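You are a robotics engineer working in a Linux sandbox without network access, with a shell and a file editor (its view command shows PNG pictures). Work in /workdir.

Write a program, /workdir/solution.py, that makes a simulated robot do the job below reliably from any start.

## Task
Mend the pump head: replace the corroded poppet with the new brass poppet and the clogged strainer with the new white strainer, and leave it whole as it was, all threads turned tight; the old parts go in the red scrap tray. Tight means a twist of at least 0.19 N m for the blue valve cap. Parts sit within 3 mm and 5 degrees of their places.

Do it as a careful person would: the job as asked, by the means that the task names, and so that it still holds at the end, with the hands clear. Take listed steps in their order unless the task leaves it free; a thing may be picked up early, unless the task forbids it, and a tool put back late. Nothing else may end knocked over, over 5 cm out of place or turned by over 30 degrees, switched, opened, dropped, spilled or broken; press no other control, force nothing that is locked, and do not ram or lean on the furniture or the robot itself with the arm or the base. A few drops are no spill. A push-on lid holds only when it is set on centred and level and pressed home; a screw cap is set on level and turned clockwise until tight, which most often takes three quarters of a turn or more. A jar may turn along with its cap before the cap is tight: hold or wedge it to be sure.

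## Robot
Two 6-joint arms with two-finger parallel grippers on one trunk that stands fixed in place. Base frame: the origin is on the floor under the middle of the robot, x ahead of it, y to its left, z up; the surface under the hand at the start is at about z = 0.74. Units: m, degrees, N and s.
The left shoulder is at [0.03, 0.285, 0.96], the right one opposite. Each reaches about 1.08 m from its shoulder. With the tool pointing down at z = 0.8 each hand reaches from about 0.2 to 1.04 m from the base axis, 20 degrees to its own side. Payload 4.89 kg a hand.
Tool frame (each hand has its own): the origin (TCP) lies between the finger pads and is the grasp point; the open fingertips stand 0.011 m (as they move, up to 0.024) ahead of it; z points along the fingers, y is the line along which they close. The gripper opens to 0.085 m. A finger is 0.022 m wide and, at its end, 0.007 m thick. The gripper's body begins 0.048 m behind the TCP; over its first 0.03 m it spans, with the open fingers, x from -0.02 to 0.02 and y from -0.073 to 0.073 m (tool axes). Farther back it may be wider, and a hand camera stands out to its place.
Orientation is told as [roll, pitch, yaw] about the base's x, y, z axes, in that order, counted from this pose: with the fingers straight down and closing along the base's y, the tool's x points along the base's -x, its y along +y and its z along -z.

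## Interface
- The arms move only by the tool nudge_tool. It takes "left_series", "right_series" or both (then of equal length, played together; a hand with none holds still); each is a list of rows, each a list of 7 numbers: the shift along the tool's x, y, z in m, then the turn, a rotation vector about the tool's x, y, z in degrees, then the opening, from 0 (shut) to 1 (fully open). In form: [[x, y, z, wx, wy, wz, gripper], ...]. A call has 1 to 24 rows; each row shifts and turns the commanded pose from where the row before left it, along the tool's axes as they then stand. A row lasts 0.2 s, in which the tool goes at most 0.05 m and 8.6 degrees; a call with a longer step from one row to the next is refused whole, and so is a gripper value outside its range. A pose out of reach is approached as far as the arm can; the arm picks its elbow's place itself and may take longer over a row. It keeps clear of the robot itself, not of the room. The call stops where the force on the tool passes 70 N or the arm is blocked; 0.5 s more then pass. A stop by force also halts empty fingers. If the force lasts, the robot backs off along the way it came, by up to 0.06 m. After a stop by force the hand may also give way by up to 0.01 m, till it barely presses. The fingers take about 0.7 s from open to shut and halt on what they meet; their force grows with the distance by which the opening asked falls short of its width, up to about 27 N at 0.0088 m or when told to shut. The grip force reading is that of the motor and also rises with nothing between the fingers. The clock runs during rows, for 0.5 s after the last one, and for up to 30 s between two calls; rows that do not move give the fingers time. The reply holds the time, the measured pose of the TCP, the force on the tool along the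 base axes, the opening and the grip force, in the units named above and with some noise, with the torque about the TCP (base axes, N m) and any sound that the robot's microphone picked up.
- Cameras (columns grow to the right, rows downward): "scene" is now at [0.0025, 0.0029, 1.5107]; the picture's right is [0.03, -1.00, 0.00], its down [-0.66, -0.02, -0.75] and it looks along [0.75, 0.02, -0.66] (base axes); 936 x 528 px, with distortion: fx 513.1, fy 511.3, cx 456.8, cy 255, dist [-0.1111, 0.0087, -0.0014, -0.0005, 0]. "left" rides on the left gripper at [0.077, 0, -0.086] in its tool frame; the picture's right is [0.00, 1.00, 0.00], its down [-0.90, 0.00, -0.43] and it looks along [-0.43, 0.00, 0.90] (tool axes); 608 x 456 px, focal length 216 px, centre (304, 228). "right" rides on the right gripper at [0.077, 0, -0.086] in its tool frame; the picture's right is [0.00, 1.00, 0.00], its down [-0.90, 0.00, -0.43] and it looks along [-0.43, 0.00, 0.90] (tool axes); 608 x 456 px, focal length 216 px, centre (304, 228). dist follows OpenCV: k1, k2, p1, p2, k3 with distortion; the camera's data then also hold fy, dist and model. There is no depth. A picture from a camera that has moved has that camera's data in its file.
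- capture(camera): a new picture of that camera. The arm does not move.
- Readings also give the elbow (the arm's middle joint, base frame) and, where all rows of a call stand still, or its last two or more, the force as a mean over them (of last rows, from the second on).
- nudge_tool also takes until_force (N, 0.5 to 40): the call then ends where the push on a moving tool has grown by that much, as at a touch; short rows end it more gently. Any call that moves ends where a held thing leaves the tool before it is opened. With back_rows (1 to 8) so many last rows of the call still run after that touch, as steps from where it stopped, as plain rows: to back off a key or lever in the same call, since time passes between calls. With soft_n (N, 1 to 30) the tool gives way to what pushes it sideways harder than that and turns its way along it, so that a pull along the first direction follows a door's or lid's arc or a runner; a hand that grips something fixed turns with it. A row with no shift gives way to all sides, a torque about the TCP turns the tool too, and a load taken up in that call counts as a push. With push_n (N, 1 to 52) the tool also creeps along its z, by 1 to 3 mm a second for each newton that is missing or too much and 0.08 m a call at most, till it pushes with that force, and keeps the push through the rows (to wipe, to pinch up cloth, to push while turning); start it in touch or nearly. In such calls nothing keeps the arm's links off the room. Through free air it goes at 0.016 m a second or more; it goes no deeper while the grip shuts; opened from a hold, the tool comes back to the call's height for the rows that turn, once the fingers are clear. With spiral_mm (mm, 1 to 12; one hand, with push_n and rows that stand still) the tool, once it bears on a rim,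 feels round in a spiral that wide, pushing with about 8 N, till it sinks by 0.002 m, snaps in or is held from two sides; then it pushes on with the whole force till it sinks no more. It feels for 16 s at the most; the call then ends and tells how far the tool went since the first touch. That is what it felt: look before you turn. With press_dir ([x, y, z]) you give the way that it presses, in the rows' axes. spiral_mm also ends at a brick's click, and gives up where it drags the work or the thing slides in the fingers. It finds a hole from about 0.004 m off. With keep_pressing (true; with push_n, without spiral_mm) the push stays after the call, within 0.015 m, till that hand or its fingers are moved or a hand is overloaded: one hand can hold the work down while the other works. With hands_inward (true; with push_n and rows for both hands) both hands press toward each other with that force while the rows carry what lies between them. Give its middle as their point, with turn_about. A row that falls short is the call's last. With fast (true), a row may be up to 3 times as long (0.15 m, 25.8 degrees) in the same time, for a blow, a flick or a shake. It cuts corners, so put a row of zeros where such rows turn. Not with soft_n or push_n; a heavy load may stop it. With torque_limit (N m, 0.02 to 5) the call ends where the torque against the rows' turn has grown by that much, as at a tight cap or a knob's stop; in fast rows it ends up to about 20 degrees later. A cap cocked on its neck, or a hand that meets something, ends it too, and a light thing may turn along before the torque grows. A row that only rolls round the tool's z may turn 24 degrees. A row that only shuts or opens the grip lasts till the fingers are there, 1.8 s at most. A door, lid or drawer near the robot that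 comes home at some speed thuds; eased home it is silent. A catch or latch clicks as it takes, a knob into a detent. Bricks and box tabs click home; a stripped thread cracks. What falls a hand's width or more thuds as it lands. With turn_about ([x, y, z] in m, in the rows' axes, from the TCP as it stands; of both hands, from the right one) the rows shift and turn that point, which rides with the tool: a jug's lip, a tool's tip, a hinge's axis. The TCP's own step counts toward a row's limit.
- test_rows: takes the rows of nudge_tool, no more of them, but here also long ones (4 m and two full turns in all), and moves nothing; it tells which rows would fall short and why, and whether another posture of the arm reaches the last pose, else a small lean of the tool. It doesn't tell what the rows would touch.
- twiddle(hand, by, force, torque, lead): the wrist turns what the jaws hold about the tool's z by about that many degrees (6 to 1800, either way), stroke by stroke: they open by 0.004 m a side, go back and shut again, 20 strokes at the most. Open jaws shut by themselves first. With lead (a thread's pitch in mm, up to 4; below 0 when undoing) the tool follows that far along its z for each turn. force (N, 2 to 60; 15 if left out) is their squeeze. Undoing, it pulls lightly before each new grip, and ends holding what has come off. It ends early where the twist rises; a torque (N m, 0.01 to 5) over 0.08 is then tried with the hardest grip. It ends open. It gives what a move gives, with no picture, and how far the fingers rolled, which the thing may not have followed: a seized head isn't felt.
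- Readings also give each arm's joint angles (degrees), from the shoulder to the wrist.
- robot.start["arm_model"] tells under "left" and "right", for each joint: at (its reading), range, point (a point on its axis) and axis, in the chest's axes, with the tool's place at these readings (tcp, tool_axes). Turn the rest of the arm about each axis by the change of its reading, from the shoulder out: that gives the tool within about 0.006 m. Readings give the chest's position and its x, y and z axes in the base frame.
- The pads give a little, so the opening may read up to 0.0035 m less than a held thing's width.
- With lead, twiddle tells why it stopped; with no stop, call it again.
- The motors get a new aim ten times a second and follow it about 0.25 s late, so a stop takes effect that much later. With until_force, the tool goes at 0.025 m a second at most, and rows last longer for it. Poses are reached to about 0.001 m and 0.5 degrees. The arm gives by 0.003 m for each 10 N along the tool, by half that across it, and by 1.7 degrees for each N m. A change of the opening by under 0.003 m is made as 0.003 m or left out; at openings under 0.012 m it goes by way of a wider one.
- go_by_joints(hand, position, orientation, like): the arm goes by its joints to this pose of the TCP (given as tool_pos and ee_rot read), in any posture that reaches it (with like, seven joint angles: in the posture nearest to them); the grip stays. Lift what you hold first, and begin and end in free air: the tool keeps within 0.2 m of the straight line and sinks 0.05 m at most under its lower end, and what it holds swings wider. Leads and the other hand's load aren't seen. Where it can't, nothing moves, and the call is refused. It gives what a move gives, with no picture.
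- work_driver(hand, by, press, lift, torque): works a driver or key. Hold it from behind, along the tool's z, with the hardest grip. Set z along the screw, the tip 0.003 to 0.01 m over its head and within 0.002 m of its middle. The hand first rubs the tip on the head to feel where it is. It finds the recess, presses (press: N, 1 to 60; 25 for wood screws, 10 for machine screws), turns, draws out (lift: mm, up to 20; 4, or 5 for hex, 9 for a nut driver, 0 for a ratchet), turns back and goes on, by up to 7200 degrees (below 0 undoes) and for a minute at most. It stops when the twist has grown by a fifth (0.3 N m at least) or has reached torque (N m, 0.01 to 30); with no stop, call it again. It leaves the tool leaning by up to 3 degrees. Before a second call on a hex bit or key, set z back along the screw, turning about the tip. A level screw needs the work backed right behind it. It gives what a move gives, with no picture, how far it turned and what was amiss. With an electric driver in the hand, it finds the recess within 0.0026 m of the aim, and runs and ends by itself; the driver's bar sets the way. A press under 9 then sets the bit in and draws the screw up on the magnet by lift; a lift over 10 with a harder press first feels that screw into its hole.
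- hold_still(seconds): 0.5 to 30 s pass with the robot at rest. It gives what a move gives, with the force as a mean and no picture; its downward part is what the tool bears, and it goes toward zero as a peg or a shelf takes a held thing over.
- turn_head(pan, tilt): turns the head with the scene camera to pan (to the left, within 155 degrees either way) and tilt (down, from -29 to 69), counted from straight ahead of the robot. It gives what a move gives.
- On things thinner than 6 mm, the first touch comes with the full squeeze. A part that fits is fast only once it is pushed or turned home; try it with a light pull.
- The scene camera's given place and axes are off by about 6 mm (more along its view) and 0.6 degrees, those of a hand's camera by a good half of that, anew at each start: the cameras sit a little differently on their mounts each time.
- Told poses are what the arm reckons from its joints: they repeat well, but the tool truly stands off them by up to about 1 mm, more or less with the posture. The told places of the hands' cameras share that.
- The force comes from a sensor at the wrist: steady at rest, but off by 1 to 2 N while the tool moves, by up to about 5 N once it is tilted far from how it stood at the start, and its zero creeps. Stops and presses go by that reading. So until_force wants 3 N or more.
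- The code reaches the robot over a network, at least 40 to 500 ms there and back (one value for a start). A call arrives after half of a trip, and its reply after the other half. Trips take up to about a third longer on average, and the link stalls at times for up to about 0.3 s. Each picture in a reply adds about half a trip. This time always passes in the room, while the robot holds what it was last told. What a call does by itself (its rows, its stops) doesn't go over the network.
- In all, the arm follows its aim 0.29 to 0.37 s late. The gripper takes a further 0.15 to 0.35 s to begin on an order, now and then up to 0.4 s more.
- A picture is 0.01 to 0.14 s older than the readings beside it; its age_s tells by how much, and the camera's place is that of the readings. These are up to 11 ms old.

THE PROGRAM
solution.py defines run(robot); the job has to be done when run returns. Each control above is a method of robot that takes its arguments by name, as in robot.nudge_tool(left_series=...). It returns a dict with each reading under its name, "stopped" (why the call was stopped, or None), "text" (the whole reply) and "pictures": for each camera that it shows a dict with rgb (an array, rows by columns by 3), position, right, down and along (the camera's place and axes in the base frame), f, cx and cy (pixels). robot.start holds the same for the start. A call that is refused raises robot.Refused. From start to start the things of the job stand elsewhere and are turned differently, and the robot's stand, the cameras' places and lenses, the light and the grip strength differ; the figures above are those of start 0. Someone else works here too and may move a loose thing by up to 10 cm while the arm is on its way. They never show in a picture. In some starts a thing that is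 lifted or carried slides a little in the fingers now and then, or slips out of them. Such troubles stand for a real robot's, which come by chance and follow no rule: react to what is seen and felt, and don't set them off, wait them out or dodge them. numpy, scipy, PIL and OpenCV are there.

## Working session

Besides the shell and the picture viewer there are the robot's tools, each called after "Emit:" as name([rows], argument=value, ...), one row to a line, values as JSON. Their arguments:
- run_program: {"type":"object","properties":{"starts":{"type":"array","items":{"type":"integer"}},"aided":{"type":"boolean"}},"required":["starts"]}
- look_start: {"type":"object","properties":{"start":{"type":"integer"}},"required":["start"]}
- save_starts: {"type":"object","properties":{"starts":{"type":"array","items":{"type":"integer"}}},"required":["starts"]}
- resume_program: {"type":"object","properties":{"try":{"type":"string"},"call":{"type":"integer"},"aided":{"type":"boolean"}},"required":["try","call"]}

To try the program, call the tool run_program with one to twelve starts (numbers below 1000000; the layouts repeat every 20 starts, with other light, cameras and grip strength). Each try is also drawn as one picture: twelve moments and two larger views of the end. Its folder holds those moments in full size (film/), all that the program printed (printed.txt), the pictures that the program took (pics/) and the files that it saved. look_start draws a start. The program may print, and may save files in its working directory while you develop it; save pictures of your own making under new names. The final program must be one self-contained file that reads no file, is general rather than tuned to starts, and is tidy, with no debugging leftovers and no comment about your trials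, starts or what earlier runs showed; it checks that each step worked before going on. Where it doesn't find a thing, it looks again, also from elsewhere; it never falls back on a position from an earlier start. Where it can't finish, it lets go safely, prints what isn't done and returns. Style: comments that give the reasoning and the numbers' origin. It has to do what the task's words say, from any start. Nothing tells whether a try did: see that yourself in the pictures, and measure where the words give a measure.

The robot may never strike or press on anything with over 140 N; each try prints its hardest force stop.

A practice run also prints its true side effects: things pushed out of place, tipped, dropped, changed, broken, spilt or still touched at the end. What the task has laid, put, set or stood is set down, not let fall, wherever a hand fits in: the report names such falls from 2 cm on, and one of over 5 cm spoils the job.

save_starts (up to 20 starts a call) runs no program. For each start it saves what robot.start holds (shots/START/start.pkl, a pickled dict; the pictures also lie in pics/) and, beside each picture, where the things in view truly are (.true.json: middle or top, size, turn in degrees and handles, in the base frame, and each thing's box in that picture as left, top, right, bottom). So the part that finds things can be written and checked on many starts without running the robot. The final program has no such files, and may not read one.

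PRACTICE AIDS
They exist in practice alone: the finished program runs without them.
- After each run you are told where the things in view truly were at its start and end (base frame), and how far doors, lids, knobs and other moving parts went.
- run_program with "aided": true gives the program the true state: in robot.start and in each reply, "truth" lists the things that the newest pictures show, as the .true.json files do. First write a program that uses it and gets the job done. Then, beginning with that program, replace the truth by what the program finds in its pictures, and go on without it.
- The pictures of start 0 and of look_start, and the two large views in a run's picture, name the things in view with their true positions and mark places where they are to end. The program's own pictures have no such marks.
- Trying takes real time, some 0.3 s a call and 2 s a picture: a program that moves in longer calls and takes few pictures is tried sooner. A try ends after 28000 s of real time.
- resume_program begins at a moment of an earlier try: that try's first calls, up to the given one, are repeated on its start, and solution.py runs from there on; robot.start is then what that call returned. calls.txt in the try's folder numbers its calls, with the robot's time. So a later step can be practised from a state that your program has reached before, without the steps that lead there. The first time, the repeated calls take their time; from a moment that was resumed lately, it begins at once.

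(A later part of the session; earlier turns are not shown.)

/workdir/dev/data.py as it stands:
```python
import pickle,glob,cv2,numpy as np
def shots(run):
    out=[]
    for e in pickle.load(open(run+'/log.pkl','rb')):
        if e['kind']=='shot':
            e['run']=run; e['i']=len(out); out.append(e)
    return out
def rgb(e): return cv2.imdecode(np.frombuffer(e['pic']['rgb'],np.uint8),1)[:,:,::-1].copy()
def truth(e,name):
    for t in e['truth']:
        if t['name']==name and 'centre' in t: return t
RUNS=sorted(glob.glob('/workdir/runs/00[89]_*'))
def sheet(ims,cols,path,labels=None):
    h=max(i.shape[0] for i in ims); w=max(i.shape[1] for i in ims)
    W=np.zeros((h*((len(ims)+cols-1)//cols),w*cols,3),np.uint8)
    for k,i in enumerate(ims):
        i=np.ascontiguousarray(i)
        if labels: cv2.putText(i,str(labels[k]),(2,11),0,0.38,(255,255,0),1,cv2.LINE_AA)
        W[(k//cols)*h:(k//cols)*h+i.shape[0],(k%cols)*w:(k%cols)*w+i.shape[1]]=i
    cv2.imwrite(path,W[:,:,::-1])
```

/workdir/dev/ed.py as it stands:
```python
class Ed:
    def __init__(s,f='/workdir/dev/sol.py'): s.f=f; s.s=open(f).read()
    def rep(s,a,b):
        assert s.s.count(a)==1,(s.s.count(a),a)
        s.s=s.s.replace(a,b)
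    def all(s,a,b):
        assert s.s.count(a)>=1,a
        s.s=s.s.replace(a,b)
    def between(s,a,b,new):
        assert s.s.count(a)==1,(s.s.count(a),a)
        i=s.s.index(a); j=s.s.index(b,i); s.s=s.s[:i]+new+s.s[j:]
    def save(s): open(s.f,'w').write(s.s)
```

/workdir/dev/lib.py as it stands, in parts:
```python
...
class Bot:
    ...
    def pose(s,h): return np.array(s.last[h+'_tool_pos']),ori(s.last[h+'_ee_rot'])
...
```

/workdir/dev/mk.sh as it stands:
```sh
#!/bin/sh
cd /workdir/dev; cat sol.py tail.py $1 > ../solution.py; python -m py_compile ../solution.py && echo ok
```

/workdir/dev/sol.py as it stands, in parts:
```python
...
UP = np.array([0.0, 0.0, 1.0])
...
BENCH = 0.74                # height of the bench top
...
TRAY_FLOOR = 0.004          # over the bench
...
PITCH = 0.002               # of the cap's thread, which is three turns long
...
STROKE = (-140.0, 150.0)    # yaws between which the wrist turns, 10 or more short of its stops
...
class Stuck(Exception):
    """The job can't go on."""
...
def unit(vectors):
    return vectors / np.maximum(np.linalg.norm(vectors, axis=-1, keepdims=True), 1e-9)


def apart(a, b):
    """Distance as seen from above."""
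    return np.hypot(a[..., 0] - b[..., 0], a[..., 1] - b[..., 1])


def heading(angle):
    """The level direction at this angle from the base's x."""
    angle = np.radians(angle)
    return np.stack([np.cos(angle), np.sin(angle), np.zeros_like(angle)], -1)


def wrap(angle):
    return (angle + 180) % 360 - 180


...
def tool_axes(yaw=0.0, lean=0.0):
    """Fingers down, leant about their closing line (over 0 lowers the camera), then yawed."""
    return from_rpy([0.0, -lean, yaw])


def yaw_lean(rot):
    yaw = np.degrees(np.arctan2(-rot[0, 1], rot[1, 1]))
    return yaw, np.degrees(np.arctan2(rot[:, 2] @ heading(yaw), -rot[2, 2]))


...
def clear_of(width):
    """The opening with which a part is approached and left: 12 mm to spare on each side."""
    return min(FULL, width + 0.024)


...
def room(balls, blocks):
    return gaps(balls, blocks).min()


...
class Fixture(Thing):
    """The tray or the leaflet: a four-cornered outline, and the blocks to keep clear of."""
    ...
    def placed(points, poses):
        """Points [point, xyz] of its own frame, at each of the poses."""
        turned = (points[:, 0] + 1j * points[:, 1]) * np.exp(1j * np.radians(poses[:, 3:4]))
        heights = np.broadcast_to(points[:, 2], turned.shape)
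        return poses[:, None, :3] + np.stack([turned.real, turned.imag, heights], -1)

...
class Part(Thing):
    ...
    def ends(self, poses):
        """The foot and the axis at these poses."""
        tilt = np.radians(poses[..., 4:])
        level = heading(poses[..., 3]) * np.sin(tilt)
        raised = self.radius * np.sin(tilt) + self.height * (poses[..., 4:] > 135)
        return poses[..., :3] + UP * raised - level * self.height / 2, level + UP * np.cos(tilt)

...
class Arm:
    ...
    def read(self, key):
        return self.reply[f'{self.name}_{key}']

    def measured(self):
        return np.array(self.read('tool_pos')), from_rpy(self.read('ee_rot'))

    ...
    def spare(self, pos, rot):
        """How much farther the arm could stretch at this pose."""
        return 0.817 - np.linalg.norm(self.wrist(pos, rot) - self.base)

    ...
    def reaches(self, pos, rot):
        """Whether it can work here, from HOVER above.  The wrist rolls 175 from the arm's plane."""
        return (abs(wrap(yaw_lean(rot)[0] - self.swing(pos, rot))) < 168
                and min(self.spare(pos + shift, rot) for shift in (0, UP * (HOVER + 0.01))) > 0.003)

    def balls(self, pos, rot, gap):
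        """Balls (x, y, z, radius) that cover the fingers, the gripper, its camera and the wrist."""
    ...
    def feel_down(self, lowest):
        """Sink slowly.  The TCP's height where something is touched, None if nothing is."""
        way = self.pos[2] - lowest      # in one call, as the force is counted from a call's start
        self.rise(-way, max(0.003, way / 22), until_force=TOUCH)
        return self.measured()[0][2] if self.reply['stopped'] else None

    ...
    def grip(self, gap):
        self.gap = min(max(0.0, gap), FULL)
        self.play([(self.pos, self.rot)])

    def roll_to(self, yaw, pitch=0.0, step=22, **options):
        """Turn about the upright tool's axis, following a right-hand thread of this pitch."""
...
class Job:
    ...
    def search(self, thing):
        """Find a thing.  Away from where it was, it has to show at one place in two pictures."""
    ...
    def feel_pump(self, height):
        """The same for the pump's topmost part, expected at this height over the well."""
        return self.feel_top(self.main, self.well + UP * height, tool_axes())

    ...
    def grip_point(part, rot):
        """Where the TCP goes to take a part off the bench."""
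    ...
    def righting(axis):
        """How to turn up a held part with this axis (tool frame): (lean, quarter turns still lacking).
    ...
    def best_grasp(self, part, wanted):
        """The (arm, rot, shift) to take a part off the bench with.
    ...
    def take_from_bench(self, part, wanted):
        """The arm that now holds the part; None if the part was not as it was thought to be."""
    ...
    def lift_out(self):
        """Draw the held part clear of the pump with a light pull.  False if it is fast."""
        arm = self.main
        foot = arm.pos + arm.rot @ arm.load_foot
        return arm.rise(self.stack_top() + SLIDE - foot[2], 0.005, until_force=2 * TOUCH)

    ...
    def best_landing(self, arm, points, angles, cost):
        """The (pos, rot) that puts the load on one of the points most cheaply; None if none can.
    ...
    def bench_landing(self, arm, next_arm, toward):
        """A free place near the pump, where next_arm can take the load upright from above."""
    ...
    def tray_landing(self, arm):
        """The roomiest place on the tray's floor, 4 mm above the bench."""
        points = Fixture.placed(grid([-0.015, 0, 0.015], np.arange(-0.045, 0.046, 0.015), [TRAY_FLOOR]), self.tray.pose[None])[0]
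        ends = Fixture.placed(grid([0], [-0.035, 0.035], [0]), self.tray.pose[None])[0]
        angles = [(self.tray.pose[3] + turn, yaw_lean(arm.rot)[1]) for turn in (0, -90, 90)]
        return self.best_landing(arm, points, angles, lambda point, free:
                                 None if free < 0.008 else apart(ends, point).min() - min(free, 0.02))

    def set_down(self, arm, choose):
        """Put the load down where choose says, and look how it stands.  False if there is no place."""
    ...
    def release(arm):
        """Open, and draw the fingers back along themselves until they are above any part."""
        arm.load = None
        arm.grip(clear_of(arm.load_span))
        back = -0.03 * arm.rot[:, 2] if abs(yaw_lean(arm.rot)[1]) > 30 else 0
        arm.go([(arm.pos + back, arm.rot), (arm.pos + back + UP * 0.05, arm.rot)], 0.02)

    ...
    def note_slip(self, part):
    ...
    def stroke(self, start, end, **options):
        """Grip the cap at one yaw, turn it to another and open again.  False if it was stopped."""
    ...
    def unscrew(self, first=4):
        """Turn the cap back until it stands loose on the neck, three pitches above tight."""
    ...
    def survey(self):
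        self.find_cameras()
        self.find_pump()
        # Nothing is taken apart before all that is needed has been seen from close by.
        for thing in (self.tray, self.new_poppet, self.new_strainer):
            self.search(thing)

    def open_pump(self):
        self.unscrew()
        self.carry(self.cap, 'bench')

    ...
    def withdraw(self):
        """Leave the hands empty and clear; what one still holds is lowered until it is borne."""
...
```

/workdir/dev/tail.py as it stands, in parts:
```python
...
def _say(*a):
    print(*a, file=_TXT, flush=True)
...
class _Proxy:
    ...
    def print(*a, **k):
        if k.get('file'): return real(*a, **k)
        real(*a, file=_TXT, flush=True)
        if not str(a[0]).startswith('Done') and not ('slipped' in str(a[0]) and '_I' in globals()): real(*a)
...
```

```bash
cd /workdir/dev; python - <<'E'
from ed import Ed
e=Ed()
e.between('''    def best_grasp(self''','''    def take_from_bench''','''    def best_grasp(self, part, wanted):
        """The (arm, rot, shift) to take a part off the bench with.

        Where there is room that is the wanted arm, square on and with no lean.  Close to something
        else the part may be taken 6 mm off the middle of the pads, or 20 degrees askew of them.
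        """
        blocks, axis = self.blocks(part), part.ends(part.pose)[1]
        if part.lying:
            angles = grid(part.pose[3] + np.arange(0, 360, 90), [0, 20, -20], [26, 12, 0, -12, -26])
        else:
            angles = grid(np.arange(-165, 166, 15), [0], [0, 8, 14, 20, 26, -12, -24])
        options = []
        for arm, (yaw, skew, lean), aside in itertools.product(self.arms, angles, (0, 0.006, -0.006)):
            rot, shift = tool_axes(yaw + skew, lean), aside * heading(yaw + skew)
            pos, span = self.grip_point(part, rot) + shift, part.span(rot)
            if not arm.reaches(pos, rot):
                continue
            gap = room(np.vstack([arm.balls(pos, rot, width) for width in (span, clear_of(span))]), blocks)
            # A cost of 100 is one more set-down on the way.
            ends_at, lacking = self.righting(axis @ tool_axes(yaw, lean))
            cost = 100 * (lacking + (arm is not wanted or ends_at is None or abs(ends_at) > 1 or lacking > 0))
            cost += 0.1 * abs(wrap(yaw) - self.yaw) + abs(lean) + 10 * abs(skew) + 2000 * abs(aside)
            if gap > 0.002:
                options.append((cost + 1500 * max(0, 0.02 - gap), arm, rot, shift))
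        if not options:
            raise Stuck(f'no hand can get at the {part.name}')
        return min(options, key=lambda option: option[0])[1:]

''')
e.rep('''        if self.lift_out():
            return arm
        self.release(arm)
        part.place = 'pump'
        if part is not self.cap:
            raise Stuck(f'the {part.name} does not come out of the pump')
        self.unscrew(1)
        return None
''','''        if self.lift_out():
            return arm
        if part is not self.cap:
            raise Stuck(f'the {part.name} does not come out of the pump')
        # Caught by the very start of the thread, it turns back only once it has been run in a little.
        arm.roll_to(-60, PITCH, 12, torque_limit=RUNNING)
        self.release(arm)
        part.place = 'pump'
        self.unscrew(1)
        return None
''')
e.rep('''TIGHT = 0.33 ''','''RUNNING = 0.12              # N m: a little more than it takes to run the cap along its thread
TIGHT = 0.33 ''')
e.rep('''        # It runs with under 0.1 N m.  The thread may take up to a turn to catch.
        tight = False
        if not all(self.stroke(*STROKE[::-1], torque_limit=0.12) for _ in range(6)):
''','''        # Six strokes are the three turns, and up to one more before the thread catches.
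        tight = False
        if not all(self.stroke(*STROKE[::-1], torque_limit=RUNNING) for _ in range(6)):
''')
e.rep('''            if part.place is None:
                continue
            toward''','''            toward''')
e.rep('''        """Feel whether the part's top is where it belongs, to 1.5 mm: half of what is allowed."""
        error = self.feel_pump(part.seat + part.height)
        return error is not None and abs(error) < 0.0015
''','''        """Feel whether the part's top is where it belongs."""
        error = self.feel_pump(part.seat + part.height)
        return error is not None and abs(error) < LEVEL
''')
e.rep("abs(error) < 0.0012","abs(error) < LEVEL")
e.rep('''SLIDE = 0.028 ''','''LEVEL = 0.0012              # felt heights agree within this: half the step from poppet to spring
SLIDE = 0.028 ''')
e.save()
E
cat > b4.py <<'E'
# experiment: every part is laid down, and must then be taken askew
_grid=grid; _E=dict(on=False,k=0)
def grid(*axes):
    if _E['on'] and len(axes)==3 and list(axes[1])==[0,20,-20]:
        part=_E['on']; ends=_E['k']%2
        axes=([y for y in axes[0] if (abs(np.cos(np.radians(y-part.pose[3])))<0.5)==ends],[20,-20],axes[2])
    return _grid(*axes)
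def _experiment(robot):
    job=Job(robot); job.survey()
    _E['k']=int(job.well[1]>0)
    def take(part):
        for _ in range(6):
            if part.place is None: job.search(part)
            arm=job.take_from_bench(part,job.main)
            if arm: return arm
        raise Stuck('no take')
    def upset(part):
        part.fell=True
        rot=tool_axes(0,20); arm=job.arms[0] if part.pose[1]<0.15 else job.arms[1]
        bg=job.best_grasp; job.best_grasp=lambda *a:(arm,rot,0)
        try: arm=take(part)
        finally: del job.best_grasp
        job.righting=lambda axis:(-70,0)
        try: job.set_down(arm,lambda: job.bench_landing(arm,job.main,job.well))
        finally: del job.righting
        job.search(part)
        _say('UPSET DONE',part.name,part.pose[3:])
        _E['on']=part
        try: arm=take(part)
        finally: _E['on']=False
        job.set_down(arm,lambda: job.bench_landing(arm,job.main,job.well))
    def tryit(f,*a):
        try: f(*a)
        except Slipped: job.note_slip(next(a for a in job.arms if a.load).load)
        except Stuck as s:
            print('STUCK',s)
            for arm in job.arms:
                if arm.load: arm.feel_down(BENCH+0.02); job.release(arm)
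    job.open_pump()
    tryit(job.carry,job.old_strainer,'tray'); tryit(job.carry,job.spring,'bench'); tryit(job.carry,job.old_poppet,'tray')
    tryit(upset,job.new_poppet); tryit(job.carry,job.new_poppet,'pump')
    tryit(upset,job.spring); tryit(job.carry,job.spring,'pump')
    tryit(upset,job.new_strainer); tryit(job.carry,job.new_strainer,'pump')
    tryit(upset,job.cap); tryit(job.close_pump); job.withdraw()
E
python - <<'E'
import json,glob
for s in range(20):
    t=json.load(open(glob.glob(f'/workdir/shots/{s}/pics/*scene.true.json')[0]))
    t=t if isinstance(t,list) else t.get('things',t)
    print(s,[x['centre'][:2] for x in t if x['name']=='blue valve cap'],end='; ')
E
sh mk.sh b4.py
```

```text
0 [[0.84, 0.0]]; 1 [[0.84, 0.1]]; 2 [[0.89, 0.15]]; 3 [[0.84, 0.05]]; 4 [[0.84, -0.05]]; 5 [[0.84, 0.05]]; 6 [[0.84, 0.0]]; 7 [[0.84, 0.0]]; 8 [[0.84, 0.0]]; 9 [[0.84, -0.05]]; 10 [[0.84, 0.0]]; 11 [[0.84, 0.0]]; 12 [[0.84, -0.1]]; 13 [[0.84, -0.05]]; 14 [[0.84, 0.0]]; 15 [[0.84, 0.0]]; 16 [[0.84, 0.0]]; 17 [[0.84, 0.0]]; 18 [[0.84, -0.05]]; 19 [[0.84, -0.05]]; ok
```

Emit:
run_program(starts=[1,2,3,6], aided=true)

```text
start 1: the program ran to its end; ended at 1296 s after 563 calls; force stops 0; side effects: none; picture: runs/022_start1/film.png
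truly, at the start (base frame, m): brass poppet middle [0.873, 0.259, 0.76], turned 50.0 degrees; white strainer middle [0.766, 0.254, 0.763], turned -147.0 degrees; blue valve cap middle [0.84, 0.1, 0.881], turned -90.0 degrees; red scrap tray top [0.87, -0.17, 0.744], turned -90.0 degrees
truly, at the end (base frame, m): blue valve cap middle [0.84, 0.1, 0.881], turned 23.0 degrees; corroded poppet middle [0.87, -0.126, 0.764], turned 180.0 degrees; clogged strainer middle [0.87, -0.186, 0.767], turned -90.0 degrees; red scrap tray top [0.87, -0.17, 0.744], turned -90.0 degrees
calls 563 cpu 181

start 2: the program ran to its end; ended at 1852 s after 838 calls; force stops 0; side effects: none; picture: runs/022_start2/film.png
truly, at the start (base frame, m): brass poppet middle [0.732, 0.16, 0.76], turned 56.0 degrees; white strainer middle [0.781, 0.103, 0.763], turned 72.0 degrees; blue valve cap middle [0.89, 0.15, 0.881], turned -90.0 degrees; red scrap tray top [0.92, -0.12, 0.744], turned -90.0 degrees
truly, at the end (base frame, m): white strainer middle [0.89, 0.15, 0.875], turned 144.0 degrees; blue valve cap middle [0.89, 0.15, 0.881], turned 164.0 degrees; corroded poppet middle [0.78, -0.131, 0.76], turned -90.0 degrees; clogged strainer middle [0.919, -0.135, 0.767], turned -90.0 degrees; red scrap tray top [0.92, -0.12, 0.744], turned -90.0 degrees
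STUCK the corroded poppet could not be brought to the tray
STUCK no take
calls 838 cpu 257

start 3: the program ran to its end; ended at 1439 s after 624 calls; force stops 0; side effects: none; picture: runs/022_start3/film.png
truly, at the start (base frame, m): brass poppet middle [0.733, 0.068, 0.76], turned -102.0 degrees; white strainer middle [0.799, 0.37, 0.763], turned 96.0 degrees; blue valve cap middle [0.84, 0.05, 0.881], turned -90.0 degrees; red scrap tray top [0.87, -0.22, 0.744], turned -90.0 degrees
truly, at the end (base frame, m): white strainer middle [0.84, 0.05, 0.875], turned -78.0 degrees; blue valve cap middle [0.84, 0.05, 0.881], turned 75.0 degrees; corroded poppet middle [0.869, -0.251, 0.764], turned 0.0 degrees; clogged strainer middle [0.869, -0.205, 0.767], turned -90.0 degrees; red scrap tray top [0.87, -0.22, 0.744], turned -90.0 degrees
STUCK no take
The spring slipped out of the fingers.
STUCK no take
calls 624 cpu 213

start 6: the program ran to its end; ended at 1048 s after 444 calls; force stops 0; side effects: none; picture: runs/022_start6/film.png
truly, at the start (base frame, m): brass poppet middle [0.731, 0.139, 0.76], turned -141.0 degrees; white strainer middle [0.919, -0.102, 0.763], turned -41.0 degrees; blue valve cap middle [0.84, 0.0, 0.881], turned -90.0 degrees; red scrap tray top [0.87, -0.27, 0.744], turned -90.0 degrees
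truly, at the end (base frame, m): white strainer middle [0.839, -0.001, 0.875], turned 102.0 degrees; blue valve cap middle [0.84, 0.0, 0.881], turned -96.0 degrees; corroded poppet middle [0.87, -0.226, 0.764], turned -180.0 degrees; clogged strainer middle [0.871, -0.284, 0.767], turned -89.0 degrees; red scrap tray top [0.87, -0.27, 0.744], turned -90.0 degrees
STUCK no take
calls 444 cpu 138
```

```bash
cd /workdir; python dev/st.py 022_start2 | cut -c1-2600; echo; for r in 1 3 6; do echo == $r; grep -A40 "UPSET DONE" runs/022_start$r/log.txt | grep "UPSET\|close_on\|STUCK" | sed -e 's/F\[[^]]*\] Tz [-0-9.]*//' | cut -c1-90; done
```

```text
022_start2 f0.9292 v v v f0.9352 77Gl(0.89,0.15,0.898 y-0 l0)57 Dl(0.88,0.35,0.776 y-0 l0) 90Gl(0.89,0.15,0.892 y0 l0)40 Dl(0.78,-0.13,0.780 y0 l0) 106Gr(0.78,-0.13,0.781 y0 l-0)40 Dr(0.92,-0.13,0.785 y0 l-0) 119Gl(0.89,0.15,0.893 y-0 l-0)19 Dl(0.78,0.21,0.771 y-0 l-0) 130Gl(0.89,0.15,0.892 y-0 l-0)12 Dl(0.78,-0.13,0.780 y-0 l-0) 148Gr(0.78,-0.13,0.781 y0 l-0)12 Dr(0.78,-0.13,0.781 y0 l-0) 164Gr(0.78,-0.13,0.780 y0 l-0)12 Dr(0.78,-0.13,0.780 y0 l-0) 177Gr(0.78,-0.13,0.780 y0 l0)12 Dr(0.78,-0.13,0.780 y0 l0) 192Gr(0.78,-0.13,0.780 y-0 l-0)12 Dr(0.78,-0.13,0.780 y-0 l0) 205Gr(0.78,-0.13,0.780 y0 l-0)12 Dr(0.78,-0.13,0.780 y0 l-0) 218Gr(0.78,-0.13,0.780 y0 l0)12 Dr(0.78,-0.13,0.780 y0 l0) 231Gr(0.78,-0.13,0.780 y0 l-0)12 Dr(0.78,-0.13,0.780 y0 l-0) 244Gr(0.78,-0.13,0.780 y0 l0)12 Dr(0.78,-0.13,0.780 y0 l0) 257Gr(0.78,-0.13,0.780 y0 l0)12 Dr(0.78,-0.13,0.779 y0 l0) 271Gr(0.78,-0.13,0.780 y0 l-0)12 Dr(0.78,-0.13,0.780 y0 l-0) 285Gr(0.78,-0.13,0.780 y0 l-0)12 Dr(0.78,-0.13,0.780 y0 l-0) 299Gr(0.78,-0.13,0.779 y0 l-0)12 Dr(0.78,-0.13,0.780 y0 l-0) 313Gr(0.78,-0.13,0.780 y-0 l-0)12 Dr(0.78,-0.13,0.780 y-0 l-0) 326Gr(0.78,-0.13,0.780 y0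 l-0)12 Dr(0.78,-0.13,0.780 y0 l-0) 339Gr(0.78,-0.13,0.779 y-0 l-0)12 Dr(0.78,-0.13,0.779 y-0 l-0) 353Gr(0.78,-0.13,0.780 y0 l-0)12 Dr(0.78,-0.13,0.780 y0 l-0) 367Gr(0.78,-0.13,0.780 y0 l-0)12 Dr(0.78,-0.13,0.780 y0 l-0) 380Gr(0.78,-0.13,0.780 y0 l-0)12 Dr(0.78,-0.13,0.780 y0 l-0) 394Gr(0.78,-0.13,0.780 y0 l-0)12 Dr(0.78,-0.13,0.780 y0 l0) 407Gr(0.78,-0.13,0.780 y-0 l0)12 Dr(0.78,-0.13,0.780 y-0 l0) 421Gr(0.78,-0.13,0.780 y0 l-0)12 Dr(0.78,-0.13,0.780 y0 l0) 434Gr(0.78,-0.13,0.780 y-0 l-0)12 Dr(0.78,-0.13,0.780 y-0 l-0) 450Gr(0.78,-0.13,0.780 y0 l0)12 Dr(0.78,-0.13,0.780 y0 l0) <<STUCK the corroded poppet could not be brought to the tray>> 467Gl(0.73,0.16,0.780 y0 l20)12 Dl(0.73,0.31,0.761 y60 l-70) v <<UPSET DONE brass poppet [ 63.632 100. ]>> 482Gl(0.72,0.30,0.763 y-6 l-0)42 Dl(0.78,-0.01,0.763 y69 l-0) 497Gr(0.76,-0.01,0.768 y-48 l26)12 Dr(0.73,-0.21,0.771 y-61 l-74) v 519Gr(0.69,-0.28,0.780 y-30 l0)12 Dr(0.78,-0.01,0.780 y0 l-0) 536Gl(0.78,-0.01,0.780 y-30 l0)12 I0.8951 S0.8908 f0.9158 554Gl(0.78,0.21,0.771 y-0 l20)18 Dl(0.75,0.28,0.761 y60 l-70) v <<UPSET DONE spring [49.1814 90. ]>> 569Gl(0.73,0.26,0.764 y-21 l-0)36 570Gl(0.73,0.26,0.764 y-21 l-0)56 v 578Gl(0.73,0.26,0.764 y-16 l-0)36 579Gl(0.73,0.26,0.764 y-16 l-0)57 v 587Gl(0.73,0.26,0.764 y-14 l-0)36 588Gl(0.73,0.26,0.764 y-14 l-0)56 v 596Gl(0.73,0.25,0.764 y-12 l-0)36 597Gl(0.73,0.25,0.764 y-12 l-0)56 v 605Gl(0.73,0.25,0.764 y-13 l-0)36 606Gl(0.73,0.25,0.764 y-13 l-0)56 v

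== 1
UPSET DONE brass poppet [ 53.9258 100.    ]
177 408.6 l x1 [0.7448, 0.3682, 0.7636] [-0.1, -0.2, -16.1]  op 0.0425  [grip<close_on<tak
193 447.0 l x1 [0.8557, 0.2806, 0.7675] [-0.1, -26.1, -18.6]  op 0.0115  [grip<close_on<ta
UPSET DONE spring [311.3133  90.    ]
240 564.8 r x1 [0.6685, -0.1135, 0.7635] [0.1, 0.3, 61.3]  op 0.0367  [grip<close_on<take_
241 566.4 r x1 [0.6685, -0.1135, 0.7635] [0.1, 0.3, 61.3]  op 0.0569  [grip<close_on<take_
249 585.1 r x1 [0.6693, -0.1149, 0.764] [0.1, 0.4, 57.6]  op 0.0367  [grip<close_on<take_f
250 586.5 r x1 [0.6693, -0.115, 0.764] [0.1, 0.4, 57.6]  op 0.0563  [grip<close_on<take_fr
261 614.3 r x1 [0.6677, -0.115, 0.7645] [0.4, 0.3, 36.8]  op 0.032  [grip<close_on<take_fr
UPSET DONE white strainer [59.7408 90.    ]
324 763.6 l x1 [0.7706, 0.2983, 0.7648] [0.0, 0.1, -10.3]  op 0.0563  [grip<close_on<take_
325 765.1 l x1 [0.7706, 0.2983, 0.7649] [0.0, 0.1, -10.3]  op 0.0713  [grip<close_on<take_
335 782.4 l x1 [0.7705, 0.2979, 0.7649] [0.0, 0.1, -9.8]  op 0.0563  [grip<close_on<take_f
336 784.0 l x1 [0.7705, 0.2979, 0.7649] [-0.1, 0.1, -9.8]  op 0.0713  [grip<close_on<take_
347 802.5 l x1 [0.769, 0.2989, 0.7649] [-0.1, 0.3, -8.8]  op 0.0563  [grip<close_on<take_f
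348 803.9 l x1 [0.769, 0.2989, 0.7649] [-0.1, 0.3, -8.8]  op 0.0713  [grip<close_on<take_f
UPSET DONE valve cap [208.6925  90.    ]
426 988.0 r x1 [0.6743, 0.0949, 0.7735] [-0.3, 0.0, 50.3]  op 0.0508  [grip<close_on<take_
442 1020.0 r x1 [0.6406, 0.0981, 0.7731] [0.0, -25.9, -0.4]  op 0.0572  [grip<close_on<tak
== 3
UPSET DONE brass poppet [290.2333 100.    ]
180 383.8 r x1 [0.6714, -0.116, 0.7635] [-0.3, 0.0, 40.1]  op 0.0425  [grip<close_on<take_
193 416.2 r x1 [0.6743, 0.0688, 0.7676] [0.0, -26.2, 2.9]  op 0.0115  [grip<close_on<take_
UPSET DONE spring [299.2592  90.    ]
243 553.5 r x1 [0.6635, -0.1713, 0.7633] [0.0, -0.1, 49.4]  op 0.036  [grip<close_on<take_
244 554.9 r x1 [0.6635, -0.1713, 0.7633] [0.0, -0.1, 49.4]  op 0.0565  [grip<close_on<take
254 575.7 r x1 [0.6664, -0.1672, 0.7646] [0.0, 0.0, 52.5]  op 0.0365  [grip<close_on<take_
255 577.1 r x1 [0.6663, -0.167, 0.7638] [0.0, 0.0, 52.5]  op 0.056  [grip<close_on<take_fr
263 597.4 r x1 [0.6649, -0.1683, 0.7643] [0.2, -0.1, 51.8]  op 0.036  [grip<close_on<take_
264 598.7 r x1 [0.6649, -0.1683, 0.7643] [0.2, -0.1, 51.8]  op 0.0568  [grip<close_on<take
UPSET DONE white strainer [60.72 90.  ]
365 849.2 r x1 [0.6848, 0.1714, 0.7648] [0.1, 0.0, -9.4]  op 0.056  [grip<close_on<take_fr
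366 850.7 r x1 [0.6848, 0.1714, 0.7648] [0.1, 0.0, -9.4]  op 0.0715  [grip<close_on<take_f
378 881.4 r x1 [0.6817, 0.1732, 0.7651] [-0.1, 0.0, -9.2]  op 0.056  [grip<close_on<take_f
379 882.8 r x1 [0.6819, 0.1732, 0.7638] [-0.1, 0.0, -9.2]  op 0.0715  [grip<close_on<take_
UPSET DONE valve cap [152.9792  90.    ]
501 1167.1 r x1 [0.6845, 0.0505, 0.7729] [0.1, 0.0, -7.3]  op 0.048  [grip<close_on<take_f
514 1195.1 r x1 [0.6787, 0.0505, 0.7734] [-0.1, -26.2, 0.3]  op 0.0568  [grip<close_on<tak
== 6
UPSET DONE brass poppet [292.3088 100.    ]
136 318.5 r x1 [0.6861, -0.2131, 0.7679] [0.0, -26.1, 132.5]  op 0.012  [grip<close_on<tak
151 360.2 r x1 [0.6709, -0.2023, 0.7799] [0.1, 0.4, -29.9]  op 0.012  [grip<close_on<take_
UPSET DONE spring [297.5184  90.    ]
185 440.6 r x1 [0.6715, -0.2052, 0.767] [-0.1, -26.0, 137.6]  op 0.0188  [grip<close_on<ta
203 486.3 r x1 [0.7088, -0.1212, 0.7706] [-0.1, 0.2, -0.2]  op 0.0192  [grip<close_on<take
UPSET DONE white strainer [300.648  90.   ]
236 559.0 r x1 [0.6834, -0.204, 0.7662] [0.0, -26.3, 140.6]  op 0.0396  [grip<close_on<tak
254 611.6 r x1 [0.6714, 0.0798, 0.7797] [-0.1, 0.1, -0.1]  op 0.0392  [grip<close_on<take_
UPSET DONE valve cap [211.6912  90.    ]
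288 684.0 r x1 [0.6871, 0.0047, 0.7739] [-0.1, -26.0, 98.5]  op 0.0672  [grip<close_on<tak
289 685.2 r x1 [0.6871, 0.0047, 0.7739] [-0.1, -26.0, 98.5]  op 0.0816  [grip<close_on<tak
299 716.0 r x1 [0.6931, 0.008, 0.7744] [0.2, -26.0, 97.4]  op 0.0668  [grip<close_on<take_
300 717.4 r x1 [0.6931, 0.008, 0.7744] [0.2, -26.0, 97.4]  op 0.0816  [grip<close_on<take_
```

```bash
cd /workdir; python dev/st.py 018_start42 | cut -c1-700; cd dev; cat > g4.py <<'E'
from off import *
np.set_printoptions(precision=3)
p=(0.89,0.15)
j=Job(Fake); j.well=np.array([*p,0.852]); j.tray.pose=np.array([p[0]+0.03,p[1]-0.27,0.74,0,0]); j.leaflet.pose=np.array([p[0]+0.32,p[1]-0.1,0.74,0,0])
arm=j.arms[0]
for x in (-0.03,-0.015,0):
  print(x,[round(float(arm.spare(j.tray.pose[:3]+[x,y,0.044+0.07],tool_axes())),3) for y in (-0.045,-0.015,0.015,0.045)])
E
python g4.py
```

```text
018_start42 f0.9291 v v v |find
   f0.9351 74Gl(0.89,0.15,0.898 y-0 l-0)57 Dl(0.88,0.35,0.776 y-0 l-0) |take
   85Gl(0.89,0.15,0.892 y0 l0)40 Dl(0.78,-0.13,0.780 y0 l-0) 101Gr(0.78,-0.13,0.780 y-0 l0)40 Dr(0.92,-0.13,0.784 y-0 l0) |scrap
   115Gl(0.89,0.15,0.893 y-0 l-0)19 Dl(0.78,0.21,0.771 y-0 l-0) |take
   129Gl(0.89,0.15,0.892 y0 l-0)12 Dl(0.78,-0.13,0.799 y0 l-0) 145Gr(0.78,-0.13,0.780 y-0 l0)0 146Gr(0.78,-0.13,0.780 y-0 l0)36 v 154Gr(0.75,-0.04,0.779 y30 l0)12 Dr(0.90,-0.08,0.784 y-90 l0) |scrap
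   169Gl(0.73,0.16,0.780 y-0 l-0)12 I0.8960 S0.8920 f0.9159 |fit
   186Gl(0.78,0.21,0.771 y30 l-0)19 I0.8933 f0.9177 |refit
   202Gl(0.78,0.10,0.780 y30 l-0)40 I0.8919 f0.9228 |fit
   217Gl(0.88,0.35,0.776 y30 l-0)58 I0.8981 f0.9350 T0.33 f0.9290 |screw
   v v v |see
   <<calls 278 cpu 33>>
-0.03 [0.047, 0.038, 0.028, 0.017]
-0.015 [0.033, 0.024, 0.014, 0.003]
0 [0.018, 0.009, -0.0, -0.011]
```

```bash
cd /workdir/dev; python - <<'E'
from ed import Ed
e=Ed()
e.between('''    def tray_landing(self, arm):''','''    def set_down(self''','''    def tray_landing(self, arm):
        """A place on the tray's floor, toward one of its ends so as to leave room at the other."""
        floor = grid(np.linspace(-0.03, 0.03, 5), np.linspace(-0.06, 0.06, 9), [TRAY_FLOOR])
        points, ends = (Fixture.placed(own, self.tray.pose[None])[0]
                        for own in (floor, grid([0], [-0.035, 0.035], [0])))
        angles = [(self.tray.pose[3] + turn, yaw_lean(arm.rot)[1]) for turn in (0, -90, 90)]
        return self.best_landing(arm, points, angles, lambda point, free:
                                 None if free < 0.008 else 3 * apart(ends, point).min() - min(free, 0.02))

''')
e.between('''        arm.grip(span - 0.009 if span > 0.02 else 0)''','''        arm.load, arm.load_foot, arm.load_span''','''        arm.grip(span - 0.009 if span > 0.02 else 0)
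        own_axis, excess = axis @ arm.rot, arm.read('opening') - span
        if not -0.003 < excess < (0.012 if 0.2 < abs(own_axis[1]) < 0.98 else 0.003):
            arm.grip(clear_of(span))
            return False
        # The pads have centred it, and squared it with them unless it has wedged askew.
        middle = (foot + axis * part.height / 2 - arm.measured()[0]) @ arm.rot * [1, 0, 1]
        squared = unit(own_axis * ([0, 1, 0] if span == part.height else [1, 0, 1]))
        arm.load_axis = squared if excess < 0.003 else own_axis
''')
e.rep("if -78 < lean < 27 and abs(axis[1]) < 0.5:","if -78 < lean < 27 and abs(axis[1]) < 0.2:")
e.save()
E
cat > g5.py <<'E'
from off import *
np.set_printoptions(precision=3)
for p in [(0.89,0.15),(0.84,0.1),(0.84,0),(0.84,-0.1)]:
    j=Job(Fake); j.well=np.array([*p,0.852]); j.tray.pose=np.array([p[0]+0.03,p[1]-0.27,0.74,0,0]); j.leaflet.pose=np.array([p[0]+0.32,p[1]-0.1,0.74,0,0])
    arm=j.arms[0]; arm.rot=tool_axes()
    for part in (j.old_strainer,j.old_poppet):
        arm.load=part; arm.load_axis=np.array([0,0,-1.]); arm.load_foot=np.array([0,0,0.04]); arm.load_span=part.width
        t=time.process_time(); pos,rot=j.tray_landing(arm); part.place='tray'; part.pose=np.array([*pos[:2],0.744,0,0])
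        print(p,part.name,pos-j.tray.pose[:3],np.round(yaw_lean(rot)),round(arm.spare(pos+UP*.07,rot),3),round(room(arm.balls(pos,rot,clear_of(part.width)),j.blocks(part)),4),round(time.process_time()-t,2))
E
python g5.py
```

```text
(0.89, 0.15) clogged strainer [ 0.    -0.015  0.044] [-0.  0.] 0.009 0.0156 0.15Traceback (most recent call last):
  File "/workdir/dev/g5.py", line 8, in <module>
    t=time.process_time(); pos,rot=j.tray_landing(arm); part.place='tray'; part.pose=np.array([*pos[:2],0.744,0,0])
                           ^^^^^^^
TypeError: cannot unpack non-iterable NoneType object
```

```bash
cd /workdir; ls runs/022_start6/film; python - <<'E'
from PIL import Image
im=Image.open('/workdir/start0/pics/000_scene.png'); print(im.size)
im.resize((1404,792)).save('/tmp/a.png')
E
```

```text
00_0s.png
01_41s.png
02_81s.png
03_116s.png
04_167s.png
05_240s.png
06_351s.png
07_486s.png
08_677s.png
09_793s.png
10_929s.png
11_1048s.png
(936, 528)
```

View /tmp/a.png

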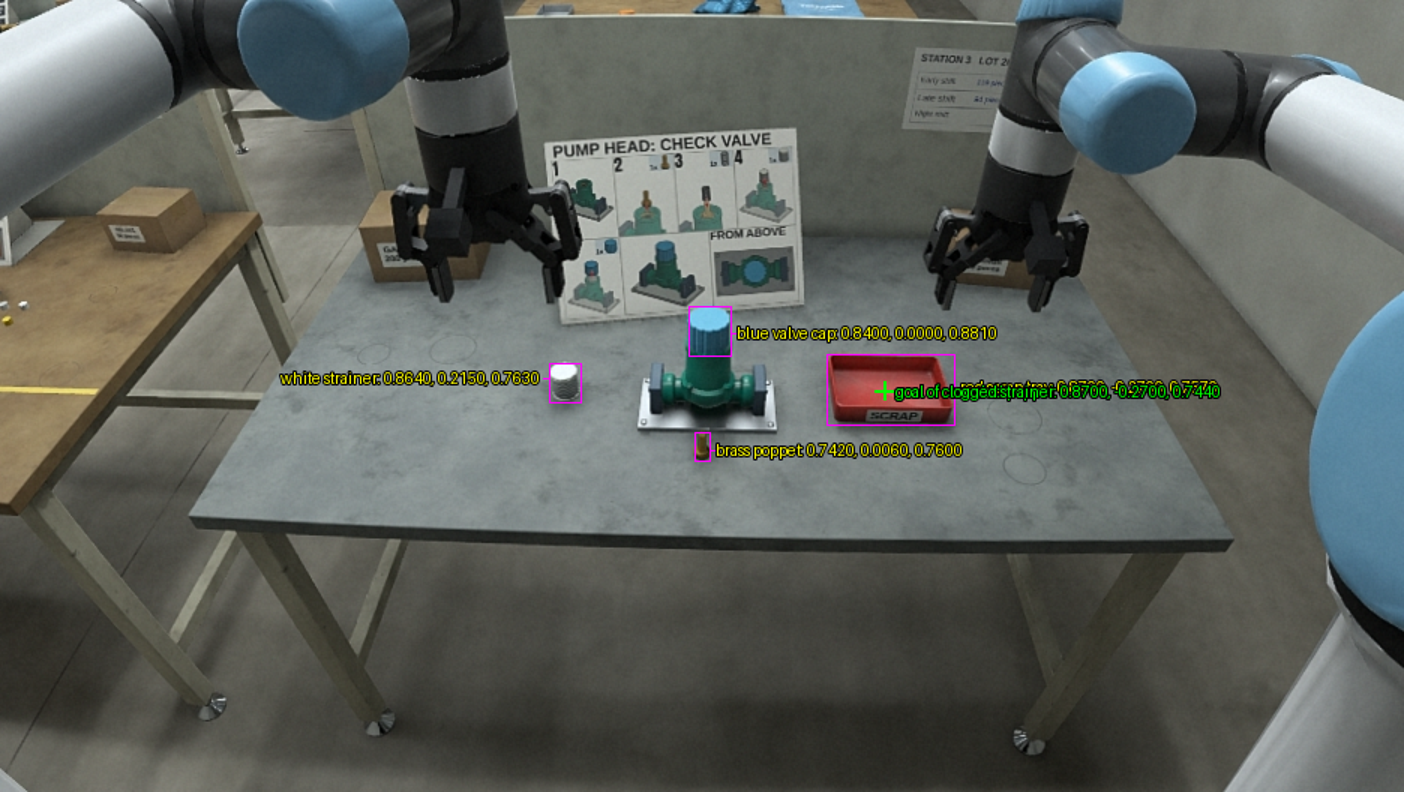

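```bash
cd /workdir/dev; python - <<'E'
from ed import Ed
e=Ed()
e.between('''        for way in (-1, 1):
            balls += [(x, way''','''        balls = np.array(balls)''','''        # A finger thickens from its tip up: (x, y from the pad's face, z from the tip, radius).
        finger = [(0.006, 0.0035, -0.005, 0.005), (0.005, 0.004, -0.016, 0.007),
                  (0.003, 0.007, -0.029, 0.01), (0, 0.011, -0.043, 0.014)]
        for way in (-1, 1):
            balls += [(side * x, way * (half + y), tip + z, radius) for x, y, z, radius in finger for side in (-1, 1)]
            balls += [(0, way * (half + 0.06) / 2, -0.045, 0.02), (0, way * 0.053, -0.065, 0.022)]
''')
e.save()
E
python g5.py; python g1.py sol 40
```

```text
(0.89, 0.15) clogged strainer [ 0.    -0.03   0.044] [-0.  0.] 0.014 0.0062 0.16
(0.89, 0.15) corroded poppet [-0.015  0.03   0.044] [-0.  0.] 0.008 0.0059 0.17
(0.84, 0.1) clogged strainer [0.    0.03  0.044] [-0.  0.] 0.058 0.0062 0.23
(0.84, 0.1) corroded poppet [ 0.    -0.03   0.044] [-90.   0.] 0.076 0.0211 0.21
(0.84, 0) clogged strainer [0.    0.03  0.044] [-0.  0.] 0.085 0.0062 0.23
(0.84, 0) corroded poppet [ 0.    -0.03   0.044] [-90.   0.] 0.096 0.0211 0.21
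(0.84, -0.1) clogged strainer [ 0.    -0.03   0.044] [-0.  0.] 0.105 0.0062 0.27
(0.84, -0.1) corroded poppet [0.    0.03  0.044] [-90.   0.] 0.101 0.0211 0.22
spring 0 30 / 40 cpu 1.33 [[0.074, -0.013, 0.0], [0.074, -0.039, 0.0], [0.069, -0.014, 0.0], [0.071, -0.002, 0.0]]
spring 1 34 / 40 cpu 0.62 [[0.074, -0.113, 175.458], [0.08, -0.093, 172.635], [0.071, -0.058, 91.277], [0.077, -0.015, 17.855]]
new_poppet 0 35 / 40 cpu 1.36 [[0.073, -0.058, 0.0], [0.076, -0.014, 0.0], [0.071, -0.028, 0.0], [0.071, 0.024, 0.0]]
new_poppet 1 34 / 40 cpu 0.59 [[0.08, 0.015, 348.624], [0.042, -0.176, 260.195], [-0.021, -0.179, 289.082], [0.082, -0.038, 228.352]]
new_strainer 0 36 / 40 cpu 1.3 [[0.081, 0.024, 0.0], [0.082, -0.037, 0.0], [0.082, 0.035, 0.0], [0.079, 0.007, 0.0]]
new_strainer 1 36 / 40 cpu 0.6 [[0.072, -0.176, 115.239], [-0.051, -0.215, 224.644], [0.087, -0.02, 292.076], [0.089, -0.001, 48.055]]
cap 0 39 / 40 cpu 1.23 [[0.088, 0.003, 0.0]]
cap 1 37 / 40 cpu 0.49 [[0.109, -0.202, 321.334], [-0.049, -0.216, 309.65], [0.065, -0.18, 127.032]]
```

```bash
cd /workdir; sh dev/mk.sh
```

```text
ok
```

Emit:
run_program(starts=[52,54,4,60,61,62,63,64,65,66,67,68], aided=true)

```text
start 52: the program ran to its end; ended at 856 s after 343 calls; force stops 0; side effects: none; picture: runs/023_start52/film.png
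truly, at the start (base frame, m): brass poppet middle [0.686, 0.04, 0.76], turned 128.0 degrees; white strainer middle [0.952, 0.145, 0.763], turned 143.0 degrees; blue valve cap middle [0.84, -0.1, 0.881], turned -90.0 degrees; red scrap tray top [0.87, -0.37, 0.744], turned -90.0 degrees; red scrap tray middle [0.87, -0.37, 0.757], turned -90.0 degrees
truly, at the end (base frame, m): white strainer middle [0.84, -0.1, 0.875], turned 83.0 degrees; blue valve cap middle [0.84, -0.1, 0.881], turned -171.0 degrees; corroded poppet middle [0.87, -0.342, 0.764], turned -180.0 degrees; clogged strainer middle [0.868, -0.384, 0.767], turned -89.0 degrees; red scrap tray top [0.87, -0.37, 0.744], turned -90.0 degrees; red scrap tray middle [0.87, -0.37, 0.757], turned -90.0 degrees
The valve cap slipped out of the fingers.
calls 343 cpu 89

start 54: the program ran to its end; ended at 577 s after 258 calls; force stops 0; side effects: none; picture: runs/023_start54/film.png
truly, at the start (base frame, m): brass poppet middle [0.747, -0.032, 0.76], turned -51.0 degrees; white strainer middle [0.923, 0.131, 0.763], turned 147.0 degrees; blue valve cap middle [0.84, 0.0, 0.881], turned -90.0 degrees; red scrap tray top [0.87, -0.27, 0.744], turned -90.0 degrees
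truly, at the end (base frame, m): white strainer middle [0.84, -0.001, 0.875], turned 132.0 degrees; blue valve cap middle [0.84, 0.0, 0.881], turned -11.0 degrees; corroded poppet middle [0.868, -0.241, 0.764], turned -173.0 degrees; clogged strainer middle [0.87, -0.301, 0.767], turned -99.0 degrees; red scrap tray top [0.87, -0.27, 0.744], turned -90.0 degrees
calls 258 cpu 47

start 4: the program ran to its end; ended at 603 s after 282 calls; force stops 0; side effects: none; picture: runs/023_start4/film.png
truly, at the start (base frame, m): brass poppet middle [0.849, 0.082, 0.76], turned -12.0 degrees; white strainer middle [0.928, 0.082, 0.763], turned -63.0 degrees; blue valve cap middle [0.84, -0.05, 0.881], turned -90.0 degrees; red scrap tray top [0.87, -0.32, 0.744], turned -90.0 degrees; red scrap tray middle [0.87, -0.32, 0.757], turned -90.0 degrees
truly, at the end (base frame, m): brass poppet middle [0.84, -0.05, 0.872], turned 79.0 degrees; valve spring middle [0.839, -0.051, 0.878], turned -90.0 degrees; white strainer middle [0.84, -0.051, 0.875], turned -63.0 degrees; blue valve cap middle [0.84, -0.05, 0.881], turned -2.0 degrees; corroded poppet middle [0.87, -0.291, 0.764], turned -1.0 degrees; clogged strainer middle [0.869, -0.35, 0.767], turned -91.0 degrees; red scrap tray top [0.87, -0.32, 0.744], turned -90.0 degrees
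calls 282 cpu 52

start 60: the program ran to its end; ended at 595 s after 207 calls; force stops 0; side effects: rw spring on the floor; picture: runs/023_start60/film.png
truly, at the start (base frame, m): brass poppet middle [0.742, 0.006, 0.76], turned -29.0 degrees; white strainer middle [0.864, 0.215, 0.763], turned -144.0 degrees; blue valve cap middle [0.84, 0.0, 0.881], turned -90.0 degrees; red scrap tray top [0.87, -0.27, 0.744], turned -90.0 degrees
truly, at the end (base frame, m): brass poppet middle [0.84, 0.0, 0.872], turned -28.0 degrees; valve spring middle [0.439, -0.02, 0.009], turned 38.0 degrees; white strainer middle [0.864, 0.215, 0.763], turned -144.0 degrees; blue valve cap middle [0.691, -0.081, 0.764], turned -10.0 degrees; corroded poppet middle [0.869, -0.299, 0.764], turned 180.0 degrees; clogged strainer middle [0.868, -0.24, 0.767], turned -90.0 degrees; red scrap tray top [0.87, -0.27, 0.744], turned -90.0 degrees
The spring slipped out of the fingers.
Stopped: the spring is nowhere to be seen.  Not done: refit the spring; fit the white strainer; screw the cap tight; see that the old parts are in the tray.
calls 207 cpu 123

start 61: the program ran to its end; ended at 608 s after 273 calls; force stops 0; side effects: none; picture: runs/023_start61/film.png
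truly, at the start (base frame, m): brass poppet middle [0.873, 0.258, 0.76], turned 50.0 degrees; white strainer middle [0.766, 0.254, 0.763], turned -147.0 degrees; blue valve cap middle [0.84, 0.1, 0.881], turned -90.0 degrees; red scrap tray top [0.87, -0.17, 0.744], turned -90.0 degrees; red scrap tray middle [0.87, -0.17, 0.757], turned -90.0 degrees
truly, at the end (base frame, m): blue valve cap middle [0.84, 0.1, 0.881], turned -9.0 degrees; corroded poppet middle [0.87, -0.141, 0.764], turned 175.0 degrees; clogged strainer middle [0.87, -0.199, 0.767], turned -97.0 degrees; red scrap tray top [0.87, -0.17, 0.744], turned -90.0 degrees
calls 273 cpu 49

start 62: the program ran to its end; ended at 580 s after 274 calls; force stops 0; side effects: none; picture: runs/023_start62/film.png
truly, at the start (base frame, m): brass poppet middle [0.732, 0.16, 0.76], turned 56.0 degrees; white strainer middle [0.781, 0.103, 0.763], turned 72.0 degrees; blue valve cap middle [0.89, 0.15, 0.881], turned -90.0 degrees; red scrap tray top [0.92, -0.12, 0.744], turned -90.0 degrees
truly, at the end (base frame, m): blue valve cap middle [0.89, 0.15, 0.881], turned -11.0 degrees; corroded poppet middle [0.904, -0.093, 0.764], turned -90.0 degrees; clogged strainer middle [0.92, -0.152, 0.767], turned -90.0 degrees; red scrap tray top [0.92, -0.12, 0.744], turned -90.0 degrees
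calls 274 cpu 49

start 63: the program ran to its end; ended at 615 s after 283 calls; force stops 0; side effects: none; picture: runs/023_start63/film.png
truly, at the start (base frame, m): brass poppet middle [0.733, 0.068, 0.76], turned -102.0 degrees; white strainer middle [0.799, 0.37, 0.763], turned 96.0 degrees; blue valve cap middle [0.84, 0.05, 0.881], turned -90.0 degrees; red scrap tray top [0.87, -0.22, 0.744], turned -90.0 degrees
truly, at the end (base frame, m): blue valve cap middle [0.84, 0.05, 0.881], turned -4.0 degrees; corroded poppet middle [0.869, -0.19, 0.764], turned -174.0 degrees; clogged strainer middle [0.87, -0.251, 0.767], turned -100.0 degrees; red scrap tray top [0.87, -0.22, 0.744], turned -90.0 degrees
calls 283 cpu 48

start 64: the program ran to its end; ended at 652 s after 279 calls; force stops 0; side effects: none; picture: runs/023_start64/film.png
truly, at the start (base frame, m): brass poppet middle [0.849, 0.082, 0.76], turned -12.0 degrees; white strainer middle [0.928, 0.082, 0.763], turned -63.0 degrees; blue valve cap middle [0.84, -0.05, 0.881], turned -90.0 degrees; red scrap tray top [0.87, -0.32, 0.744], turned -90.0 degrees
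truly, at the end (base frame, m): brass poppet middle [0.84, -0.05, 0.872], turned 78.0 degrees; valve spring middle [0.84, -0.05, 0.878], turned -90.0 degrees; white strainer middle [0.84, -0.05, 0.875], turned -63.0 degrees; blue valve cap middle [0.84, -0.05, 0.881], turned -8.0 degrees; corroded poppet middle [0.87, -0.349, 0.764], turned -179.0 degrees; clogged strainer middle [0.869, -0.29, 0.767], turned -89.0 degrees; red scrap tray top [0.87, -0.32, 0.744], turned -90.0 degrees
calls 279 cpu 51

start 65: the program ran to its end; ended at 601 s after 282 calls; force stops 0; side effects: none; picture: runs/023_start65/film.png
truly, at the start (base frame, m): brass poppet middle [0.858, 0.23, 0.76], turned -49.0 degrees; white strainer middle [0.734, 0.099, 0.763], turned -177.0 degrees; blue valve cap middle [0.84, 0.05, 0.881], turned -90.0 degrees; red scrap tray top [0.87, -0.22, 0.744], turned -90.0 degrees
truly, at the end (base frame, m): blue valve cap middle [0.84, 0.05, 0.881], turned -6.0 degrees; corroded poppet middle [0.871, -0.192, 0.764], turned 0.0 degrees; clogged strainer middle [0.868, -0.25, 0.767], turned -90.0 degrees; red scrap tray top [0.87, -0.22, 0.744], turned -90.0 degrees
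calls 282 cpu 50

start 66: the program ran to its end; ended at 366 s after 171 calls; force stops 0; side effects: none; picture: runs/023_start66/film.png
truly, at the start (base frame, m): brass poppet middle [0.731, 0.139, 0.76], turned -141.0 degrees; white strainer middle [0.919, -0.102, 0.763], turned -41.0 degrees; blue valve cap middle [0.84, 0.0, 0.881], turned -90.0 degrees; red scrap tray top [0.87, -0.27, 0.744], turned -90.0 degrees
truly, at the end (base frame, m): brass poppet middle [0.84, 0.0, 0.872], turned -136.0 degrees; valve spring middle [0.839, -0.001, 0.878], turned -90.0 degrees; white strainer middle [0.925, 0.051, 0.76], turned -50.0 degrees; blue valve cap middle [0.69, 0.001, 0.764], turned -10.0 degrees; corroded poppet middle [0.87, -0.242, 0.764], turned 0.0 degrees; clogged strainer middle [0.868, -0.3, 0.767], turned -91.0 degrees; red scrap tray top [0.87, -0.27, 0.744], turned -90.0 degrees
Stopped: the right arm was held up on its way.  Not done: fit the white strainer; screw the cap tight; see that the old parts are in the tray.
calls 171 cpu 35

start 67: the program ran to its end; ended at 557 s after 238 calls; force stops 0; side effects: none; picture: runs/023_start67/film.png
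truly, at the start (base frame, m): brass poppet middle [0.665, -0.004, 0.76], turned 114.0 degrees; white strainer middle [0.73, 0.133, 0.763], turned 137.0 degrees; blue valve cap middle [0.84, 0.0, 0.881], turned -90.0 degrees; red scrap tray top [0.87, -0.27, 0.744], turned -90.0 degrees
truly, at the end (base frame, m): brass poppet middle [0.84, 0.0, 0.872], turned 114.0 degrees; white strainer middle [0.84, 0.0, 0.875], turned 137.0 degrees; blue valve cap middle [0.84, 0.0, 0.881], turned -6.0 degrees; corroded poppet middle [0.869, -0.301, 0.764], turned 0.0 degrees; clogged strainer middle [0.868, -0.241, 0.767], turned -90.0 degrees; red scrap tray top [0.87, -0.27, 0.744], turned -90.0 degrees
calls 238 cpu 41

start 68: the program ran to its end; ended at 644 s after 281 calls; force stops 0; side effects: none; picture: runs/023_start68/film.png
truly, at the start (base frame, m): brass poppet middle [0.884, 0.236, 0.76], turned 8.0 degrees; white strainer middle [0.799, 0.2, 0.763], turned 32.0 degrees; blue valve cap middle [0.84, 0.0, 0.881], turned -90.0 degrees; red scrap tray top [0.87, -0.27, 0.744], turned -90.0 degrees
truly, at the end (base frame, m): white strainer middle [0.84, -0.001, 0.875], turned 33.0 degrees; blue valve cap middle [0.84, 0.0, 0.881], turned -5.0 degrees; corroded poppet middle [0.87, -0.242, 0.764], turned 0.0 degrees; clogged strainer middle [0.869, -0.301, 0.767], turned -90.0 degrees; red scrap tray top [0.87, -0.27, 0.744], turned -90.0 degrees
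calls 281 cpu 51
```

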